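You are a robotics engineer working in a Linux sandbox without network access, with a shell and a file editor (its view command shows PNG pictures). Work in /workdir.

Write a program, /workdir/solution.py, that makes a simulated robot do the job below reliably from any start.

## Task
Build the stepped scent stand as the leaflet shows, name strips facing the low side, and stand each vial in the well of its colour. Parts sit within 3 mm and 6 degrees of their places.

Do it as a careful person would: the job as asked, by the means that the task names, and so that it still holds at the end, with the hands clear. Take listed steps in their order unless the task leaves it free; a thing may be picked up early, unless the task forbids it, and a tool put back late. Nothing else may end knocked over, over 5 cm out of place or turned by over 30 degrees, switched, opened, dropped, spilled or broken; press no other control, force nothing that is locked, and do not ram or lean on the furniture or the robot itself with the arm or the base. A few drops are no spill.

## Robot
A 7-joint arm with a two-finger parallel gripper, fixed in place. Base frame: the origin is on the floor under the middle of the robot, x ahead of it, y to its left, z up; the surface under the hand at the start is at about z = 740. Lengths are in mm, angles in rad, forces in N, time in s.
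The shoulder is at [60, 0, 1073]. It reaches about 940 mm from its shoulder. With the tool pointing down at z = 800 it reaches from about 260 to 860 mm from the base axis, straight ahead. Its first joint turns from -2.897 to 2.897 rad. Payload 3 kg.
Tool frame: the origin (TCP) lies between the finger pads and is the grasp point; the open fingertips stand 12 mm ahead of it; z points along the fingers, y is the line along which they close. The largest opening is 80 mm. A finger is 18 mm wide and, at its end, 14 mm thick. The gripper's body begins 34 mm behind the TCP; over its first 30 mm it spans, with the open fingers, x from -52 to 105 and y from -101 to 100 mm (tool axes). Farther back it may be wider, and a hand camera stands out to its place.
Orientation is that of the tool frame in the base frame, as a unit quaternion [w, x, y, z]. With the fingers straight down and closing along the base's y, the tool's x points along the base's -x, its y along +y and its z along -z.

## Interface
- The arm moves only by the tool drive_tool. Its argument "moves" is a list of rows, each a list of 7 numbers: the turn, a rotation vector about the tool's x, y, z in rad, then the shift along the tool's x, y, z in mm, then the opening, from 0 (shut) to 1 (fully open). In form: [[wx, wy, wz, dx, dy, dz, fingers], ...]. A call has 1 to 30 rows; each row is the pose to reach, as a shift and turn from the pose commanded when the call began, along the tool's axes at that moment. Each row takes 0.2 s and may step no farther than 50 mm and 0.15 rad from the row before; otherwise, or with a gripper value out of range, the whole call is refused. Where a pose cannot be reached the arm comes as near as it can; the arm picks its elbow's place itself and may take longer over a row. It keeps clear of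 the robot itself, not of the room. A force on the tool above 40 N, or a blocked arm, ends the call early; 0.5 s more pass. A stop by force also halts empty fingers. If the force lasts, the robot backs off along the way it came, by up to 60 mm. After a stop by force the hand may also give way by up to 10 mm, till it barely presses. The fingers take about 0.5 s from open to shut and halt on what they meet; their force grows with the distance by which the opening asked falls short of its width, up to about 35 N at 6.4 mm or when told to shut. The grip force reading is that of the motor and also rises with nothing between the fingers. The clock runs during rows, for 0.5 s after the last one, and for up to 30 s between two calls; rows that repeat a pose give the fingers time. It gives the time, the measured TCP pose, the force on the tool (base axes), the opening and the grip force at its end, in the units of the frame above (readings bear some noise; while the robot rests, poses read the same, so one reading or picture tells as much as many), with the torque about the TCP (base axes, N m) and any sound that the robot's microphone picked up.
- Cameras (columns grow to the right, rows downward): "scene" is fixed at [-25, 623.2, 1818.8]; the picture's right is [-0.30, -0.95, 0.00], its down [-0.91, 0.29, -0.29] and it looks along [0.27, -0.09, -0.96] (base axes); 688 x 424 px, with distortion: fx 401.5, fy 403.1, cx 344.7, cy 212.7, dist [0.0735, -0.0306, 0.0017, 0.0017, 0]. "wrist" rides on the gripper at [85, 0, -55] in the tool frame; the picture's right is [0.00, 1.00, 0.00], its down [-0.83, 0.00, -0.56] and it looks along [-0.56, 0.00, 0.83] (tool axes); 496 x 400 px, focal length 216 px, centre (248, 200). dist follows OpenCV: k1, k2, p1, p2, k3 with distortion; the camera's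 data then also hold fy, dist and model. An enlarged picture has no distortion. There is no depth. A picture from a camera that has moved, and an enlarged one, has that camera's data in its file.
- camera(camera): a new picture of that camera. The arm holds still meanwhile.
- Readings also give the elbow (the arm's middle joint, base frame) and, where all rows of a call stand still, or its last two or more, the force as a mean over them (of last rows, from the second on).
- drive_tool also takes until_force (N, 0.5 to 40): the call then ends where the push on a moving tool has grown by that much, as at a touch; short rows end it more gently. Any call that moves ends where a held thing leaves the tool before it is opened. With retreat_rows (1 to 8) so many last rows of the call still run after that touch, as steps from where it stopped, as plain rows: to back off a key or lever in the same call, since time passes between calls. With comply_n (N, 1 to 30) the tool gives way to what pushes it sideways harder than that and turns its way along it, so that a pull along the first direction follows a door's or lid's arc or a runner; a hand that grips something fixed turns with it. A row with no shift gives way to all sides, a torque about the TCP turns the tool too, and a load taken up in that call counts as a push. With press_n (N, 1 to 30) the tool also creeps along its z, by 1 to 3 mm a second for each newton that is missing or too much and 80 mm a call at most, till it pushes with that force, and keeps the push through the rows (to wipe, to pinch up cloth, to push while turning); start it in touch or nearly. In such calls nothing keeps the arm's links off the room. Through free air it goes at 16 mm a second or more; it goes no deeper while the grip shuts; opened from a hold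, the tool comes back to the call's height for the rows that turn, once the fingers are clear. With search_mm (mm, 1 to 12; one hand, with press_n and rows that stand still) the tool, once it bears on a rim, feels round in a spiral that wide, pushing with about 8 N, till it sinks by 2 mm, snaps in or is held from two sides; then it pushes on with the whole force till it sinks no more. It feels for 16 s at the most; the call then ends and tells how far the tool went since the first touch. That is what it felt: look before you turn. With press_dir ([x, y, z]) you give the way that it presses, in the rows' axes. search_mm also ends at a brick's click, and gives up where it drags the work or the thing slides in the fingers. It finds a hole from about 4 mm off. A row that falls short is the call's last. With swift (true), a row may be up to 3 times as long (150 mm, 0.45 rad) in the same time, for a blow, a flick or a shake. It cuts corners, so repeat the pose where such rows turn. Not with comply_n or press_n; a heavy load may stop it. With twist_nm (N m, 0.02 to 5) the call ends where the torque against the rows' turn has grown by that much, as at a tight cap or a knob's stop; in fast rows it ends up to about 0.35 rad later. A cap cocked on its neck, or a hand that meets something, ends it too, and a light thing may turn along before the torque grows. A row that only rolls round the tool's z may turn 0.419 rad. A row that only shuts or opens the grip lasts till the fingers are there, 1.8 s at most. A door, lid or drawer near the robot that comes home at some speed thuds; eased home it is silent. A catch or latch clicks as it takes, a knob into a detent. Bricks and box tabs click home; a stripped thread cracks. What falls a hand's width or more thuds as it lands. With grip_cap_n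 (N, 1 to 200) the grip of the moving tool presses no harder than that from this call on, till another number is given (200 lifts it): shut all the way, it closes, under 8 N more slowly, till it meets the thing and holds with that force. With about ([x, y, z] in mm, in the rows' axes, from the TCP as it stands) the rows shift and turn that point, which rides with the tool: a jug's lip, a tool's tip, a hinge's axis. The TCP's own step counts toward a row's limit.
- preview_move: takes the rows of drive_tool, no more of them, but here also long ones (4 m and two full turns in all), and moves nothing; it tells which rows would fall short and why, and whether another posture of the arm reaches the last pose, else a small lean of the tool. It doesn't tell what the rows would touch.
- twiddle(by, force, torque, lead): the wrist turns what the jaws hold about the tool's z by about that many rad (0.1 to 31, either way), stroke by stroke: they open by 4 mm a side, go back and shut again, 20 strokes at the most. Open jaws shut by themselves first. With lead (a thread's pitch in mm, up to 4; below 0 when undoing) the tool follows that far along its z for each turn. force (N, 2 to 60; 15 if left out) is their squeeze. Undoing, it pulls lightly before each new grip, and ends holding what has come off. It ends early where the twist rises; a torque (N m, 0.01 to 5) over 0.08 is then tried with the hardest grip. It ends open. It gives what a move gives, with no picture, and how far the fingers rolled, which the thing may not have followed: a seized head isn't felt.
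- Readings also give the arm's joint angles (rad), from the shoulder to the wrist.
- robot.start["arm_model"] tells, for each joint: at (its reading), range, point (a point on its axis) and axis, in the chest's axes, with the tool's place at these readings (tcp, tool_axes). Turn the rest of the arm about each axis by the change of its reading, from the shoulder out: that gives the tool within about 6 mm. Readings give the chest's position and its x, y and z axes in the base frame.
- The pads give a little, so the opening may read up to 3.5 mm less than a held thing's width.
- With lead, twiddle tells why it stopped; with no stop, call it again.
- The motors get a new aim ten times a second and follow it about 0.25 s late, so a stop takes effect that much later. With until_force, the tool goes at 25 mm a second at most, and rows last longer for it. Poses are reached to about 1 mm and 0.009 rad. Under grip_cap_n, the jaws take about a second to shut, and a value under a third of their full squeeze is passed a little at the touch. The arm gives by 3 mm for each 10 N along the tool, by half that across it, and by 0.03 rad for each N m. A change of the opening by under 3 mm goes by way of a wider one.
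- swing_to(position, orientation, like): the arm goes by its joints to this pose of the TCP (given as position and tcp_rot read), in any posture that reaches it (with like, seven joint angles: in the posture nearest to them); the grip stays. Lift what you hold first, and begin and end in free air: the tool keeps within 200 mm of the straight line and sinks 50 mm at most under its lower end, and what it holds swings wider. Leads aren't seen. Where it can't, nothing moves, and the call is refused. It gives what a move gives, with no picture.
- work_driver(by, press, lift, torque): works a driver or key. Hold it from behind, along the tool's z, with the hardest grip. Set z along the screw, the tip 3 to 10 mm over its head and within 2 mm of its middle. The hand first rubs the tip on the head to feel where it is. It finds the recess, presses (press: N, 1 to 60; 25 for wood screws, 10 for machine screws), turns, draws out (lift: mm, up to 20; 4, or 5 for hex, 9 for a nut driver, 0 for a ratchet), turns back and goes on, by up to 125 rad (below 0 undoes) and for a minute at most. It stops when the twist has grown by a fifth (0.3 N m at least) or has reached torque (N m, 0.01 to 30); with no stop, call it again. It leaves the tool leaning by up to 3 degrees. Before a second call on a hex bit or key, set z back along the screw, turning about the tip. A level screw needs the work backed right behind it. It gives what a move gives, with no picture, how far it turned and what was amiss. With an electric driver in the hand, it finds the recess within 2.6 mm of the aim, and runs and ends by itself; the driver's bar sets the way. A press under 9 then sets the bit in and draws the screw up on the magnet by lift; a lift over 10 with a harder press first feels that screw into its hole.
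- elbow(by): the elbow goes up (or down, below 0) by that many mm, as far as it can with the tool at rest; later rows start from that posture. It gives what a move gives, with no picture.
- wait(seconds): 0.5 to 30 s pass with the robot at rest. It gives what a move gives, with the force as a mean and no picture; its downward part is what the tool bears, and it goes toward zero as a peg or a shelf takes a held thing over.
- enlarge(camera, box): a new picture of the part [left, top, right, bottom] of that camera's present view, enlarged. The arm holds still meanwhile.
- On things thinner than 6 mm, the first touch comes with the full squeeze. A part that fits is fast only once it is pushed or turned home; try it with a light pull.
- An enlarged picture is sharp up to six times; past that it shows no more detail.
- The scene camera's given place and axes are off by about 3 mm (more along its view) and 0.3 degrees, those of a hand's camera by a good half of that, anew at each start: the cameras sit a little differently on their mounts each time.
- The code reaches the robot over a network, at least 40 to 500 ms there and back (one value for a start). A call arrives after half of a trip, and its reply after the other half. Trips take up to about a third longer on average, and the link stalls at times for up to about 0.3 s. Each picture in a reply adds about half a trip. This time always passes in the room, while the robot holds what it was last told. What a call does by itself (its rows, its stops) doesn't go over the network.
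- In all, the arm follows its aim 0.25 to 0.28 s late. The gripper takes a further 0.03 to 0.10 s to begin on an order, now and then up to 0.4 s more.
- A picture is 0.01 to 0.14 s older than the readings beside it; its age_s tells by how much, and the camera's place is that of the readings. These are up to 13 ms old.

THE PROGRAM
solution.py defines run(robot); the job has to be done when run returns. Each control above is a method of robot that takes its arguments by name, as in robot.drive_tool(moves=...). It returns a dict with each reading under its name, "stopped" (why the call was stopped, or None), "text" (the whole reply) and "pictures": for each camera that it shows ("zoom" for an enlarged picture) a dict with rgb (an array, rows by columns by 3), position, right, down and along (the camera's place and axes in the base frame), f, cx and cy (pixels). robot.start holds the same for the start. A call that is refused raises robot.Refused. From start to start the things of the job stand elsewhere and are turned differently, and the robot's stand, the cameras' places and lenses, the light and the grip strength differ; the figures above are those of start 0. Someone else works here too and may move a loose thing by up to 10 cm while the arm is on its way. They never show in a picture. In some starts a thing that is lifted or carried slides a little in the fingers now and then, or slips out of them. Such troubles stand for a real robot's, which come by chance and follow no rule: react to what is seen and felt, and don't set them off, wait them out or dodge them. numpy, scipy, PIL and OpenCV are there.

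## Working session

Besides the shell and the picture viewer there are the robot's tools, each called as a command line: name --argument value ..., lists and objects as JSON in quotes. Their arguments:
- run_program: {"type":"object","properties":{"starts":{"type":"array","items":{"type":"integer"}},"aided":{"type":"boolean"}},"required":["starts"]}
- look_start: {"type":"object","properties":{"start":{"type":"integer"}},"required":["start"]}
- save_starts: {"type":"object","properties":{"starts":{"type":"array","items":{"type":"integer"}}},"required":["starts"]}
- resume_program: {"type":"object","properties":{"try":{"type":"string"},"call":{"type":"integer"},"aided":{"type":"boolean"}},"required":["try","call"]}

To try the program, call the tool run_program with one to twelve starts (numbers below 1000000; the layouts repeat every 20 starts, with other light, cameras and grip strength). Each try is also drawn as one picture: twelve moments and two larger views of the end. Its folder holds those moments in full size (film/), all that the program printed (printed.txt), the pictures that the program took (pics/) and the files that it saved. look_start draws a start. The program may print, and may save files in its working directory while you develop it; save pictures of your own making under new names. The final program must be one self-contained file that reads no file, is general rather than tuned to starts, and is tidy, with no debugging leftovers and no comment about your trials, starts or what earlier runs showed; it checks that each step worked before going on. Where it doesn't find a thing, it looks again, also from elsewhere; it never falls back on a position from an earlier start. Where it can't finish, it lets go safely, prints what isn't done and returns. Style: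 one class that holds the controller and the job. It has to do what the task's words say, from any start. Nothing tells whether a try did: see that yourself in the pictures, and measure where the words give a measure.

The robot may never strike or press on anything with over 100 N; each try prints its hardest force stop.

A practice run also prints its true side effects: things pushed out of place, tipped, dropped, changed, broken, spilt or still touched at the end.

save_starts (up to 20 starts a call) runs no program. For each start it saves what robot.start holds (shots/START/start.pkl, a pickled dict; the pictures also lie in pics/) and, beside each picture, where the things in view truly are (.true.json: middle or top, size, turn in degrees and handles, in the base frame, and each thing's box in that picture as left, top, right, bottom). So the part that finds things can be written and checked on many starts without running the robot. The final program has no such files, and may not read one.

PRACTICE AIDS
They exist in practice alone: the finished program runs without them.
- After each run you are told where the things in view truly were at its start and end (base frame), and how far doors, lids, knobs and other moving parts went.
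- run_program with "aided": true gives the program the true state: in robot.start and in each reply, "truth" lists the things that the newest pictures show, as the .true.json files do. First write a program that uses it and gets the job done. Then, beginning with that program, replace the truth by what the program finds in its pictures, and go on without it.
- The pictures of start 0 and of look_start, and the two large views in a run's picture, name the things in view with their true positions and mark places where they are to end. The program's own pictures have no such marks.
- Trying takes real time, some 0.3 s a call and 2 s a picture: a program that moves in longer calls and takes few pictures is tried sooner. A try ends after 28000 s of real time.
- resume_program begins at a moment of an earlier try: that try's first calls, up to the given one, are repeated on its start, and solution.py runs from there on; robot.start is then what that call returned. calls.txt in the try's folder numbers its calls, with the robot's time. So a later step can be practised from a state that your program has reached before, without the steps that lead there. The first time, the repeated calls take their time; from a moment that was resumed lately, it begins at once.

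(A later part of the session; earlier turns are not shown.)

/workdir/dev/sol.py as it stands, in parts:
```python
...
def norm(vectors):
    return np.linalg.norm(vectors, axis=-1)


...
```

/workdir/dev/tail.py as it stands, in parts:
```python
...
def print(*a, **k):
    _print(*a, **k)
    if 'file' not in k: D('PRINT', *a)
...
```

run_program --starts '[300,301,302,303,304,305,306,307,308,309]'

```text
start 300: the program ran to its end; ended at 588 s after 394 calls; force stops 0; side effects: none; picture: runs/040_start300/film.png
truly, at the start (base frame, mm): slotted base middle [425.0, 536.0, 751.0], turned 52.0 degrees; stepped cheek middle [571.0, 470.0, 799.0], turned -49.0 degrees; stepped cheek middle [613.0, 422.0, 799.0], turned -49.0 degrees; base note shelf middle [175.0, 742.0, 748.0], turned 59.0 degrees; brown scent vial middle [533.0, 245.0, 772.0], turned -130.0 degrees; red scent vial middle [421.0, 316.0, 772.0], turned 63.0 degrees; black scent vial middle [243.0, 491.0, 772.0], turned -18.0 degrees; heart note shelf middle [45.0, 799.0, 748.0], turned -111.0 degrees; pink scent vial middle [635.0, 349.0, 772.0], turned 64.0 degrees; purple scent vial middle [491.0, 267.0, 772.0], turned -28.0 degrees; blue scent vial middle [561.0, 280.0, 772.0], turned 102.0 degrees; top note shelf middle [309.0, 662.0, 748.0], turned 38.0 degrees; yellow scent vial middle [723.0, 375.0, 772.0], turned -34.0 degrees; orange scent vial middle [368.0, 362.0, 772.0], turned -95.0 degrees; green scent vial middle [625.0, 282.0, 772.0], turned -109.0 degrees
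truly, at the end (base frame, mm): slotted base middle [425.0, 536.0, 751.0], turned 52.0 degrees; stepped cheek middle [481.0, 609.0, 805.0], turned 52.0 degrees; stepped cheek middle [369.0, 464.0, 805.0], turned 52.0 degrees; base note shelf middle [464.0, 506.0, 784.0], turned 52.0 degrees; brown scent vial middle [433.0, 465.0, 813.0], turned 178.0 degrees; red scent vial middle [464.0, 506.0, 813.0], turned 11.0 degrees; black scent vial middle [496.0, 548.0, 813.0], turned -159.0 degrees; heart note shelf middle [426.0, 536.0, 818.0], turned 52.0 degrees; pink scent vial middle [395.0, 495.0, 847.0], turned -3.0 degrees; purple scent vial middle [426.0, 536.0, 847.0], turned -81.0 degrees; blue scent vial middle [458.0, 577.0, 847.0], turned 34.0 degrees; top note shelf middle [386.0, 567.0, 852.0], turned 52.0 degrees; yellow scent vial middle [354.0, 527.0, 881.0], turned 4.0 degrees; orange scent vial middle [386.0, 568.0, 881.0], turned -73.0 degrees; green scent vial middle [418.0, 609.0, 881.0], turned -87.0 degrees; cheek rack middle [592.0, 446.0, 749.0], turned -49.0 degrees
The stand is built and filled.

start 301: the program ran to its end; ended at 703 s after 384 calls; force stops 0; side effects: none; picture: runs/040_start301/film.png
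truly, at the start (base frame, mm): slotted base middle [638.0, 276.0, 751.0], turned -49.0 degrees; stepped cheek middle [840.0, 160.0, 799.0], turned -29.0 degrees; stepped cheek middle [896.0, 129.0, 799.0], turned -29.0 degrees; base note shelf middle [429.0, 444.0, 748.0], turned 41.0 degrees; brown scent vial middle [748.0, -44.0, 772.0], turned 59.0 degrees; red scent vial middle [510.0, 156.0, 772.0], turned -129.0 degrees; black scent vial middle [804.0, -77.0, 772.0], turned -29.0 degrees; heart note shelf middle [357.0, 567.0, 748.0], turned -142.0 degrees; pink scent vial middle [747.0, 22.0, 772.0], turned 117.0 degrees; purple scent vial middle [687.0, 5.0, 772.0], turned 40.0 degrees; blue scent vial middle [831.0, -26.0, 772.0], turned -5.0 degrees; top note shelf middle [482.0, 375.0, 748.0], turned 39.0 degrees; yellow scent vial middle [802.0, 314.0, 772.0], turned 107.0 degrees; orange scent vial middle [615.0, 75.0, 772.0], turned -82.0 degrees; green scent vial middle [448.0, 213.0, 772.0], turned 162.0 degrees
truly, at the end (base frame, mm): slotted base middle [638.0, 276.0, 751.0], turned -49.0 degrees; stepped cheek middle [578.0, 346.0, 805.0], turned 131.0 degrees; stepped cheek middle [698.0, 206.0, 805.0], turned 131.0 degrees; base note shelf middle [675.0, 309.0, 784.0], turned 131.0 degrees; brown scent vial middle [708.0, 270.0, 813.0], turned -111.0 degrees; red scent vial middle [674.0, 309.0, 813.0], turned 1.0 degrees; black scent vial middle [641.0, 348.0, 813.0], turned -169.0 degrees; heart note shelf middle [638.0, 276.0, 818.0], turned 131.0 degrees; pink scent vial middle [673.0, 237.0, 847.0], turned 158.0 degrees; purple scent vial middle [638.0, 276.0, 847.0], turned 81.0 degrees; blue scent vial middle [604.0, 316.0,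 847.0], turned 35.0 degrees; top note shelf middle [600.0, 243.0, 852.0], turned 131.0 degrees; yellow scent vial middle [635.0, 204.0, 881.0], turned 104.0 degrees; orange scent vial middle [600.0, 243.0, 881.0], turned -86.0 degrees; green scent vial middle [567.0, 283.0, 881.0], turned 157.0 degrees; leaflet middle [798.0, 541.0, 873.0], turned -43.0 degrees
The stand is built and filled.

start 302: the program ran to its end; ended at 835 s after 404 calls; force stops 0; side effects: none; picture: runs/040_start302/film.png
truly, at the start (base frame, mm): slotted base middle [436.0, 414.0, 751.0], turned 53.0 degrees; stepped cheek middle [594.0, 258.0, 799.0], turned -46.0 degrees; stepped cheek middle [639.0, 212.0, 799.0], turned -46.0 degrees; base note shelf middle [249.0, 580.0, 748.0], turned 51.0 degrees; brown scent vial middle [547.0, 41.0, 772.0], turned -119.0 degrees; red scent vial middle [296.0, 273.0, 772.0], turned -17.0 degrees; black scent vial middle [160.0, 429.0, 772.0], turned -105.0 degrees; heart note shelf middle [46.0, 630.0, 748.0], turned -123.0 degrees; pink scent vial middle [478.0, 111.0, 772.0], turned -146.0 degrees; purple scent vial middle [378.0, 235.0, 772.0], turned -50.0 degrees; blue scent vial middle [464.0, 7.0, 772.0], turned -132.0 degrees; top note shelf middle [305.0, 487.0, 748.0], turned 44.0 degrees; yellow scent vial middle [566.0, 311.0, 772.0], turned 167.0 degrees; orange scent vial middle [621.0, 109.0, 772.0], turned -94.0 degrees; green scent vial middle [560.0, -12.0, 772.0], turned 143.0 degrees; votive middle [-44.0, 677.0, 754.0], turned -45.0 degrees
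truly, at the end (base frame, mm): slotted base middle [436.0, 414.0, 751.0], turned 53.0 degrees; stepped cheek middle [491.0, 488.0, 805.0], turned 53.0 degrees; stepped cheek middle [381.0, 341.0, 805.0], turned 53.0 degrees; base note shelf middle [476.0, 385.0, 784.0], turned 53.0 degrees; brown scent vial middle [444.0, 344.0, 813.0], turned -141.0 degrees; red scent vial middle [475.0, 385.0, 813.0], turned -84.0 degrees; black scent vial middle [507.0, 427.0, 813.0], turned 158.0 degrees; heart note shelf middle [437.0, 415.0, 818.0], turned 53.0 degrees; pink scent vial middle [406.0, 373.0, 847.0], turned 162.0 degrees; purple scent vial middle [437.0, 414.0, 847.0], turned -148.0 degrees; blue scent vial middle [468.0, 456.0, 847.0], turned -168.0 degrees; top note shelf middle [396.0, 445.0, 852.0], turned 53.0 degrees; yellow scent vial middle [365.0, 404.0, 881.0], turned -170.0 degrees; orange scent vial middle [396.0, 446.0, 881.0], turned -55.0 degrees; green scent vial middle [427.0, 487.0, 881.0], turned -149.0 degrees; cheek rack middle [617.0, 235.0, 749.0], turned -46.0 degrees
At the base note shelf: not seen where it was: base note shelf.
The stand is built and filled.

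start 303: the program ran to its end; ended at 778 s after 446 calls; force stops 0; side effects: none; picture: runs/040_start303/film.png
truly, at the start (base frame, mm): slotted base middle [494.0, 567.0, 751.0], turned -142.0 degrees; stepped cheek middle [615.0, 363.0, 799.0], turned -17.0 degrees; stepped cheek middle [676.0, 345.0, 799.0], turned -17.0 degrees; base note shelf middle [328.0, 716.0, 748.0], turned 46.0 degrees; brown scent vial middle [484.0, 308.0, 772.0], turned 101.0 degrees; red scent vial middle [377.0, 397.0, 772.0], turned 65.0 degrees; black scent vial middle [304.0, 482.0, 772.0], turned 131.0 degrees; heart note shelf middle [237.0, 841.0, 748.0], turned 7.0 degrees; pink scent vial middle [431.0, 325.0, 772.0], turned 138.0 degrees; purple scent vial middle [784.0, 440.0, 772.0], turned -21.0 degrees; blue scent vial middle [509.0, 232.0, 772.0], turned 48.0 degrees; top note shelf middle [314.0, 602.0, 748.0], turned 45.0 degrees; yellow scent vial middle [466.0, 210.0, 772.0], turned 128.0 degrees; orange scent vial middle [587.0, 156.0, 772.0], turned 88.0 degrees; green scent vial middle [695.0, 220.0, 772.0], turned 177.0 degrees; cheek rack middle [645.0, 354.0, 749.0], turned -17.0 degrees
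truly, at the end (base frame, mm): slotted base middle [494.0, 567.0, 751.0], turned -142.0 degrees; stepped cheek middle [421.0, 511.0, 805.0], turned 38.0 degrees; stepped cheek middle [566.0, 624.0, 805.0], turned 38.0 degrees; base note shelf middle [524.0, 529.0, 784.0], turned 38.0 degrees; brown scent vial middle [483.0, 497.0, 813.0], turned 34.0 degrees; red scent vial middle [524.0, 529.0, 813.0], turned -18.0 degrees; black scent vial middle [565.0, 561.0, 813.0], turned -131.0 degrees; heart note shelf middle [494.0, 568.0, 818.0], turned 38.0 degrees; pink scent vial middle [454.0, 536.0, 847.0], turned 52.0 degrees; purple scent vial middle [494.0, 569.0, 847.0], turned 78.0 degrees; blue scent vial middle [535.0, 600.0, 847.0], turned -19.0 degrees; top note shelf middle [463.0, 607.0, 852.0], turned 38.0 degrees; yellow scent vial middle [423.0, 576.0, 881.0], turned 152.0 degrees; orange scent vial middle [463.0, 608.0, 881.0], turned 127.0 degrees; green scent vial middle [504.0, 640.0, 881.0], turned -144.0 degrees; cheek rack middle [645.0, 354.0, 749.0], turned -17.0 degrees
truly, parts that move: gift box right front ear turns from 90 (shut) to 0 (open) degrees: 0 at the start, 0 to 0 on the way, 0 at the end
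At the heart note shelf: the hand has no room to set the heart note shelf down.
At the heart note shelf: the hand has no room to set the heart note shelf down.
At the heart note shelf: the hand has no room to set the heart note shelf down.
The stand is built and filled.

start 304: the program ran to its end; ended at 660 s after 416 calls; force stops 0; side effects: none; picture: runs/040_start304/film.png
truly, at the start (base frame, mm): slotted base middle [259.0, 484.0, 751.0], turned -51.0 degrees; stepped cheek middle [417.0, 349.0, 799.0], turned -45.0 degrees; stepped cheek middle [462.0, 303.0, 799.0], turned -45.0 degrees; base note shelf middle [148.0, 761.0, 748.0], turned 46.0 degrees; brown scent vial middle [203.0, 299.0, 772.0], turned -162.0 degrees; red scent vial middle [278.0, 275.0, 772.0], turned 104.0 degrees; black scent vial middle [126.0, 405.0, 772.0], turned 141.0 degrees; heart note shelf middle [29.0, 778.0, 748.0], turned 65.0 degrees; pink scent vial middle [546.0, 293.0, 772.0], turned -165.0 degrees; purple scent vial middle [376.0, 554.0, 772.0], turned -47.0 degrees; blue scent vial middle [342.0, 223.0, 772.0], turned -101.0 degrees; top note shelf middle [123.0, 618.0, 748.0], turned 47.0 degrees; yellow scent vial middle [477.0, 243.0, 772.0], turned 155.0 degrees; orange scent vial middle [255.0, 228.0, 772.0], turned 6.0 degrees; green scent vial middle [157.0, 359.0, 772.0], turned 149.0 degrees
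truly, at the end (base frame, mm): slotted base middle [259.0, 484.0, 751.0], turned -51.0 degrees; stepped cheek middle [317.0, 412.0, 805.0], turned 129.0 degrees; stepped cheek middle [202.0, 556.0, 805.0], turned 129.0 degrees; base note shelf middle [298.0, 515.0, 784.0], turned 129.0 degrees; brown scent vial middle [330.0, 474.0, 813.0], turned 134.0 degrees; red scent vial middle [298.0, 514.0, 813.0], turned 173.0 degrees; black scent vial middle [265.0, 555.0, 813.0], turned -17.0 degrees; heart note shelf middle [260.0, 484.0, 818.0], turned 129.0 degrees; pink scent vial middle [292.0, 444.0, 847.0], turned -155.0 degrees; purple scent vial middle [260.0, 485.0, 847.0], turned -69.0 degrees; blue scent vial middle [227.0, 525.0, 847.0], turned 102.0 degrees; top note shelf middle [220.0, 453.0, 852.0], turned 129.0 degrees; yellow scent vial middle [253.0, 413.0, 881.0], turned -167.0 degrees; orange scent vial middle [221.0, 453.0, 881.0], turned 30.0 degrees; green scent vial middle [188.0, 494.0, 881.0], turned 158.0 degrees; cheek rack middle [439.0, 326.0, 749.0], turned -45.0 degrees
The stand is built and filled.

start 305: the program ran to its end; ended at 732 s after 430 calls; force stops 0; side effects: none; picture: runs/040_start305/film.png
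truly, at the start (base frame, mm): slotted base middle [602.0, 417.0, 751.0], turned 145.0 degrees; stepped cheek middle [776.0, 307.0, 799.0], turned -27.0 degrees; stepped cheek middle [833.0, 278.0, 799.0], turned -27.0 degrees; base note shelf middle [356.0, 554.0, 748.0], turned -124.0 degrees; brown scent vial middle [543.0, 210.0, 772.0], turned -117.0 degrees; red scent vial middle [584.0, 94.0, 772.0], turned -81.0 degrees; black scent vial middle [655.0, 112.0, 772.0], turned 159.0 degrees; heart note shelf middle [276.0, 675.0, 748.0], turned -109.0 degrees; pink scent vial middle [842.0, 141.0, 772.0], turned -171.0 degrees; purple scent vial middle [497.0, 320.0, 772.0], turned -54.0 degrees; blue scent vial middle [659.0, 172.0, 772.0], turned -155.0 degrees; top note shelf middle [431.0, 504.0, 748.0], turned 42.0 degrees; yellow scent vial middle [916.0, 242.0, 772.0], turned 165.0 degrees; orange scent vial middle [447.0, 367.0, 772.0], turned -124.0 degrees; green scent vial middle [606.0, 203.0, 772.0], turned 86.0 degrees; cheek rack middle [805.0, 293.0, 749.0], turned -27.0 degrees
truly, at the end (base frame, mm): slotted base middle [602.0, 417.0, 751.0], turned 145.0 degrees; stepped cheek middle [678.0, 365.0, 805.0], turned -35.0 degrees; stepped cheek middle [527.0, 470.0, 805.0], turned -35.0 degrees; base note shelf middle [574.0, 377.0, 784.0], turned -35.0 degrees; brown scent vial middle [532.0, 407.0, 813.0], turned 117.0 degrees; red scent vial middle [574.0, 377.0, 813.0], turned 169.0 degrees; black scent vial middle [616.0, 348.0, 813.0], turned 48.0 degrees; heart note shelf middle [603.0, 418.0, 818.0], turned -35.0 degrees; pink scent vial middle [560.0, 447.0, 847.0], turned -116.0 degrees; purple scent vial middle [602.0, 417.0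, 847.0], turned 136.0 degrees; blue scent vial middle [646.0, 388.0, 847.0], turned 80.0 degrees; top note shelf middle [631.0, 458.0, 852.0], turned -35.0 degrees; yellow scent vial middle [589.0, 489.0, 881.0], turned 85.0 degrees; orange scent vial middle [632.0, 458.0, 881.0], turned -129.0 degrees; green scent vial middle [674.0, 429.0, 881.0], turned 113.0 degrees; cheek rack middle [805.0, 293.0, 749.0], turned -27.0 degrees
At the base note shelf: the base note shelf slipped out.
The stand is built and filled.

start 306: the program ran to its end; ended at 705 s after 433 calls; force stops 0; side effects: none; picture: runs/040_start306/film.png
truly, at the start (base frame, mm): slotted base middle [472.0, 501.0, 751.0], turned -45.0 degrees; stepped cheek middle [674.0, 448.0, 799.0], turned -61.0 degrees; stepped cheek middle [705.0, 392.0, 799.0], turned -61.0 degrees; base note shelf middle [278.0, 712.0, 748.0], turned 38.0 degrees; brown scent vial middle [314.0, 485.0, 772.0], turned -132.0 degrees; red scent vial middle [601.0, 630.0, 772.0], turned 136.0 degrees; black scent vial middle [755.0, 332.0, 772.0], turned 10.0 degrees; heart note shelf middle [164.0, 739.0, 748.0], turned -148.0 degrees; pink scent vial middle [391.0, 336.0, 772.0], turned -168.0 degrees; purple scent vial middle [527.0, 314.0, 772.0], turned 108.0 degrees; blue scent vial middle [584.0, 229.0, 772.0], turned -92.0 degrees; top note shelf middle [328.0, 614.0, 748.0], turned -151.0 degrees; yellow scent vial middle [574.0, 125.0, 772.0], turned -25.0 degrees; orange scent vial middle [648.0, 178.0, 772.0], turned 7.0 degrees; green scent vial middle [636.0, 567.0, 772.0], turned -103.0 degrees
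truly, at the end (base frame, mm): slotted base middle [472.0, 501.0, 751.0], turned -45.0 degrees; stepped cheek middle [537.0, 435.0, 805.0], turned 135.0 degrees; stepped cheek middle [407.0, 566.0, 805.0], turned 135.0 degrees; base note shelf middle [508.0, 535.0, 784.0], turned 135.0 degrees; brown scent vial middle [544.0, 498.0, 813.0], turned -41.0 degrees; red scent vial middle [507.0, 535.0, 813.0], turned -43.0 degrees; black scent vial middle [471.0, 571.0, 813.0], turned -156.0 degrees; heart note shelf middle [473.0, 501.0, 818.0], turned 135.0 degrees; pink scent vial middle [510.0, 464.0, 847.0], turned -168.0 degrees; purple scent vial middle [473.0, 501.0, 847.0], turned 78.0 degrees; blue scent vial middle [436.0, 537.0, 847.0], turned -77.0 degrees; top note shelf middle [437.0, 466.0, 852.0], turned 135.0 degrees; yellow scent vial middle [474.0, 429.0, 881.0], turned 5.0 degrees; orange scent vial middle [437.0, 465.0, 881.0], turned 36.0 degrees; green scent vial middle [401.0, 503.0, 881.0], turned -87.0 degrees; leaflet middle [663.0, 753.0, 873.0], turned -47.0 degrees
The stand is built and filled.

start 307: the program ran to its end; ended at 691 s after 393 calls; force stops 0; side effects: none; picture: runs/040_start307/film.png
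truly, at the start (base frame, mm): slotted base middle [474.0, 317.0, 751.0], turned 36.0 degrees; stepped cheek middle [759.0, 247.0, 799.0], turned -36.0 degrees; stepped cheek middle [811.0, 209.0, 799.0], turned -36.0 degrees; base note shelf middle [351.0, 537.0, 748.0], turned 45.0 degrees; brown scent vial middle [683.0, 114.0, 772.0], turned -68.0 degrees; red scent vial middle [747.0, 80.0, 772.0], turned -35.0 degrees; black scent vial middle [590.0, 26.0, 772.0], turned 59.0 degrees; heart note shelf middle [272.0, 617.0, 748.0], turned -156.0 degrees; pink scent vial middle [664.0, 299.0, 772.0], turned 171.0 degrees; purple scent vial middle [551.0, 481.0, 772.0], turned 109.0 degrees; blue scent vial middle [709.0, 4.0, 772.0], turned 127.0 degrees; top note shelf middle [401.0, 458.0, 748.0], turned 43.0 degrees; yellow scent vial middle [587.0, 216.0, 772.0], turned 103.0 degrees; orange scent vial middle [898.0, 181.0, 772.0], turned 105.0 degrees; green scent vial middle [655.0, 442.0, 772.0], turned -60.0 degrees
truly, at the end (base frame, mm): slotted base middle [475.0, 317.0, 751.0], turned 36.0 degrees; stepped cheek middle [399.0, 264.0, 805.0], turned 35.0 degrees; stepped cheek middle [549.0, 371.0, 805.0], turned 35.0 degrees; base note shelf middle [503.0, 277.0, 784.0], turned 36.0 degrees; brown scent vial middle [460.0, 247.0, 813.0], turned 58.0 degrees; red scent vial middle [502.0, 277.0, 813.0], turned 91.0 degrees; black scent vial middle [544.0, 307.0, 813.0], turned 20.0 degrees; heart note shelf middle [475.0, 317.0, 818.0], turned 36.0 degrees; pink scent vial middle [433.0, 287.0, 847.0], turned 86.0 degrees; purple scent vial middle [475.0, 317.0, 847.0], turned 54.0 degrees; blue scent vial middle [517.0, 347.0, 847.0], turned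 72.0 degrees; top note shelf middle [445.0, 358.0, 852.0], turned 36.0 degrees; yellow scent vial middle [404.0, 328.0, 881.0], turned 138.0 degrees; orange scent vial middle [446.0, 359.0, 881.0], turned -69.0 degrees; green scent vial middle [488.0, 389.0, 881.0], turned -70.0 degrees; leaflet middle [764.0, 555.0, 873.0], turned -48.0 degrees
truly, parts that move: gift box right back ear turns from 90 (shut) to 0 (open) degrees: 0 at the start, 0 to 0 on the way, 0 at the end; gift box right side turns from 90 (shut) to 0 (open) degrees: 0 at the start, 0 to 0 on the way, 0 at the end
The stand is built and filled.

start 308: the program ran to its end; ended at 661 s after 414 calls; force stops 0; side effects: none; picture: runs/040_start308/film.png
truly, at the start (base frame, mm): slotted base middle [577.0, 390.0, 751.0], turned 53.0 degrees; stepped cheek middle [749.0, 270.0, 799.0], turned -31.0 degrees; stepped cheek middle [804.0, 237.0, 799.0], turned -31.0 degrees; base note shelf middle [358.0, 547.0, 748.0], turned 54.0 degrees; brown scent vial middle [525.0, 206.0, 772.0], turned 86.0 degrees; red scent vial middle [668.0, -28.0, 772.0], turned 103.0 degrees; black scent vial middle [338.0, 303.0, 772.0], turned -93.0 degrees; heart note shelf middle [240.0, 662.0, 748.0], turned -146.0 degrees; pink scent vial middle [450.0, 290.0, 772.0], turned -169.0 degrees; purple scent vial middle [694.0, 14.0, 772.0], turned -22.0 degrees; blue scent vial middle [392.0, 282.0, 772.0], turned 145.0 degrees; top note shelf middle [441.0, 507.0, 748.0], turned 49.0 degrees; yellow scent vial middle [443.0, 234.0, 772.0], turned 44.0 degrees; orange scent vial middle [615.0, 174.0, 772.0], turned -60.0 degrees; green scent vial middle [346.0, 395.0, 772.0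], turned -113.0 degrees; cheek rack middle [777.0, 253.0, 749.0], turned -31.0 degrees
truly, at the end (base frame, mm): slotted base middle [577.0, 390.0, 751.0], turned 53.0 degrees; stepped cheek middle [522.0, 317.0, 805.0], turned 53.0 degrees; stepped cheek middle [632.0, 464.0, 805.0], turned 53.0 degrees; base note shelf middle [617.0, 361.0, 784.0], turned 53.0 degrees; brown scent vial middle [586.0, 320.0, 813.0], turned 80.0 degrees; red scent vial middle [617.0, 361.0, 813.0], turned 81.0 degrees; black scent vial middle [648.0, 403.0, 813.0], turned -174.0 degrees; heart note shelf middle [577.0, 391.0, 818.0], turned 53.0 degrees; pink scent vial middle [546.0, 350.0, 847.0], turned -92.0 degrees; purple scent vial middle [578.0, 390.0, 847.0], turned -74.0 degrees; blue scent vial middle [609.0, 432.0, 847.0], turned 63.0 degrees; top note shelf middle [538.0, 420.0, 852.0], turned 53.0 degrees; yellow scent vial middle [507.0, 379.0, 881.0], turned 51.0 degrees; orange scent vial middle [538.0, 421.0, 881.0], turned -37.0 degrees; green scent vial middle [569.0, 462.0, 881.0], turned -120.0 degrees; cheek rack middle [777.0, 253.0, 749.0], turned -31.0 degrees
truly, parts that move: gift box right side turns from 90 (shut) to 0 (open) degrees: 0 at the start, 0 to 0 on the way, 0 at the end; gift box right back ear turns from 90 (shut) to 0 (open) degrees: 0 at the start, 0 to 0 on the way, 0 at the end
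At the pink vial: the pink vial slipped out.
The stand is built and filled.

start 309: the program ran to its end; ended at 783 s after 443 calls; force stops 0; side effects: none; picture: runs/040_start309/film.png
truly, at the start (base frame, mm): slotted base middle [710.0, 393.0, 751.0], turned 44.0 degrees; stepped cheek middle [799.0, 270.0, 799.0], turned -35.0 degrees; stepped cheek middle [852.0, 233.0, 799.0], turned -35.0 degrees; base note shelf middle [481.0, 561.0, 748.0], turned 57.0 degrees; brown scent vial middle [703.0, 129.0, 772.0], turned -171.0 degrees; red scent vial middle [843.0, 78.0, 772.0], turned -59.0 degrees; black scent vial middle [633.0, 143.0, 772.0], turned 120.0 degrees; heart note shelf middle [395.0, 679.0, 748.0], turned -112.0 degrees; pink scent vial middle [575.0, 188.0, 772.0], turned 10.0 degrees; purple scent vial middle [922.0, 163.0, 772.0], turned 116.0 degrees; blue scent vial middle [716.0, 60.0, 772.0], turned 37.0 degrees; top note shelf middle [573.0, 504.0, 748.0], turned -136.0 degrees; yellow scent vial middle [542.0, 347.0, 772.0], turned 164.0 degrees; orange scent vial middle [767.0, 103.0, 772.0], turned -4.0 degrees; green scent vial middle [584.0, 245.0, 772.0], turned 23.0 degrees
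truly, at the end (base frame, mm): slotted base middle [710.0, 393.0, 751.0], turned 44.0 degrees; stepped cheek middle [644.0, 329.0, 805.0], turned -136.0 degrees; stepped cheek middle [777.0, 456.0, 805.0], turned -136.0 degrees; base note shelf middle [676.0, 429.0, 784.0], turned -136.0 degrees; brown scent vial middle [714.0, 464.0, 813.0], turned 127.0 degrees; red scent vial middle [676.0, 429.0, 813.0], turned -105.0 degrees; black scent vial middle [639.0, 393.0, 813.0], turned 73.0 degrees; heart note shelf middle [710.0, 393.0, 818.0], turned -136.0 degrees; pink scent vial middle [748.0, 430.0, 847.0], turned 113.0 degrees; purple scent vial middle [710.0, 394.0, 847.0], turned 55.0 degrees; blue scent vial middle [673.0, 357.0, 847.0], turned 171.0 degrees; top note shelf middle [745.0, 357.0, 852.0], turned -137.0 degrees; yellow scent vial middle [783.0, 393.0, 881.0], turned 163.0 degrees; orange scent vial middle [746.0, 357.0, 881.0], turned 10.0 degrees; green scent vial middle [708.0, 322.0, 881.0], turned 22.0 degrees; leaflet middle [814.0, 662.0, 873.0], turned -43.0 degrees
The stand is built and filled.
```

```bash
cd /workdir && cat > dev/check.py <<'E'
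import sys, numpy as np
# per line: start; base x y yaw; cheek x y z yaw (2); then per shelf: x y z yaw + 3 vials x y z
for line in open(sys.argv[1]):
    v = [float(t) for t in line.split()]
    if not v: continue
    s, bx, by, byaw = v[:4]; v = v[4:]
    yaw = byaw if abs((v[3] - byaw + 180) % 360 - 180) < 90 else byaw + 180
    c, n = np.cos(np.radians(yaw)), np.sin(np.radians(yaw))
    loc = lambda p: np.array([c * (p[0] - bx) + n * (p[1] - by), -n * (p[0] - bx) + c * (p[1] - by), p[2]])
    e, a = [], []
    for k in (0, 4):
        p = loc(v[k:k + 3]); e.append(np.linalg.norm(p - (92 * np.sign(p[0]), 0, 805))); a.append(v[k + 3] - yaw)
    ev = []
    for r in range(3):
        w = v[8 + 13 * r: 21 + 13 * r]
        e.append(np.linalg.norm(loc(w) - (0, 50 * (r - 1), 784 + 34 * r))); a.append(w[3] - yaw)
        for j in range(3):
            ev.append(np.linalg.norm(loc(w[4 + 3 * j:]) - loc(w) - (52 * (j - 1), 0, 29)))
    print(int(s), 'boards %.1f mm %.0f deg; vials %.1f mm' % (max(e), max(abs((np.array(a) + 180) % 360 - 180)), max(ev)))
E
cat > dev/r040.txt <<'E'
300 425 536 52 481 609 805 52 369 464 805 52 464 506 784 52 433 465 813 464 506 813 496 548 813 426 536 818 52 395 495 847 426 536 847 458 577 847 386 567 852 52 354 527 881 386 568 881 418 609 881
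301 638 276 -49 578 346 805 131 698 206 805 131 675 309 784 131 708 270 813 674 309 813 641 348 813 638 276 818 131 673 237 847 638 276 847 604 316 847 600 243 852 131 635 204 881 600 243 881 567 283 881
302 436 414 53 491 488 805 53 381 341 805 53 476 385 784 53 444 344 813 475 385 813 507 427 813 437 415 818 53 406 373 847 437 414 847 468 456 847 396 445 852 53 365 404 881 396 446 881 427 487 881
303 494 567 -142 421 511 805 38 566 624 805 38 524 529 784 38 483 497 813 524 529 813 565 561 813 494 568 818 38 454 536 847 494 569 847 535 600 847 463 607 852 38 423 576 881 463 608 881 504 640 881
304 259 484 -51 317 412 805 129 202 556 805 129 298 515 784 129 330 474 813 298 514 813 265 555 813 260 484 818 129 292 444 847 260 485 847 227 525 847 220 453 852 129 253 413 881 221 453 881 188 494 881
305 602 417 145 678 365 805 -35 527 470 805 -35 574 377 784 -35 532 407 813 574 377 813 616 348 813 603 418 818 -35 560 447 847 602 417 847 646 388 847 631 458 852 -35 589 489 881 632 458 881 674 429 881
306 472 501 -45 537 435 805 135 407 566 805 135 508 535 784 135 544 498 813 507 535 813 471 571 813 473 501 818 135 510 464 847 473 501 847 436 537 847 437 466 852 135 474 429 881 437 465 881 401 503 881
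307 475 317 36 399 264 805 35 549 371 805 35 503 277 784 36 460 247 813 502 277 813 544 307 813 475 317 818 36 433 287 847 475 317 847 517 347 847 445 358 852 36 404 328 881 446 359 881 488 389 881
308 577 390 53 522 317 805 53 632 464 805 53 617 361 784 53 586 320 813 617 361 813 648 403 813 577 391 818 53 546 350 847 578 390 847 609 432 847 538 420 852 53 507 379 881 538 421 881 569 462 881
309 710 393 44 644 329 805 -136 777 456 805 -136 676 429 784 -136 714 464 813 676 429 813 639 393 813 710 393 818 -136 748 430 847 710 394 847 673 357 847 745 357 852 -137 783 393 881 746 357 881 708 322 881
E
python3 dev/check.py dev/r040.txt
```

```text
300 boards 1.0 mm 0 deg; vials 1.0 mm
301 boards 0.8 mm 0 deg; vials 1.3 mm
302 boards 1.4 mm 0 deg; vials 1.0 mm
303 boards 1.6 mm 0 deg; vials 1.4 mm
304 boards 1.0 mm 0 deg; vials 1.0 mm
305 boards 1.4 mm 0 deg; vials 1.4 mm
306 boards 1.5 mm 0 deg; vials 1.0 mm
307 boards 1.9 mm 1 deg; vials 1.4 mm
308 boards 1.1 mm 0 deg; vials 1.4 mm
309 boards 1.2 mm 1 deg; vials 1.3 mm
```

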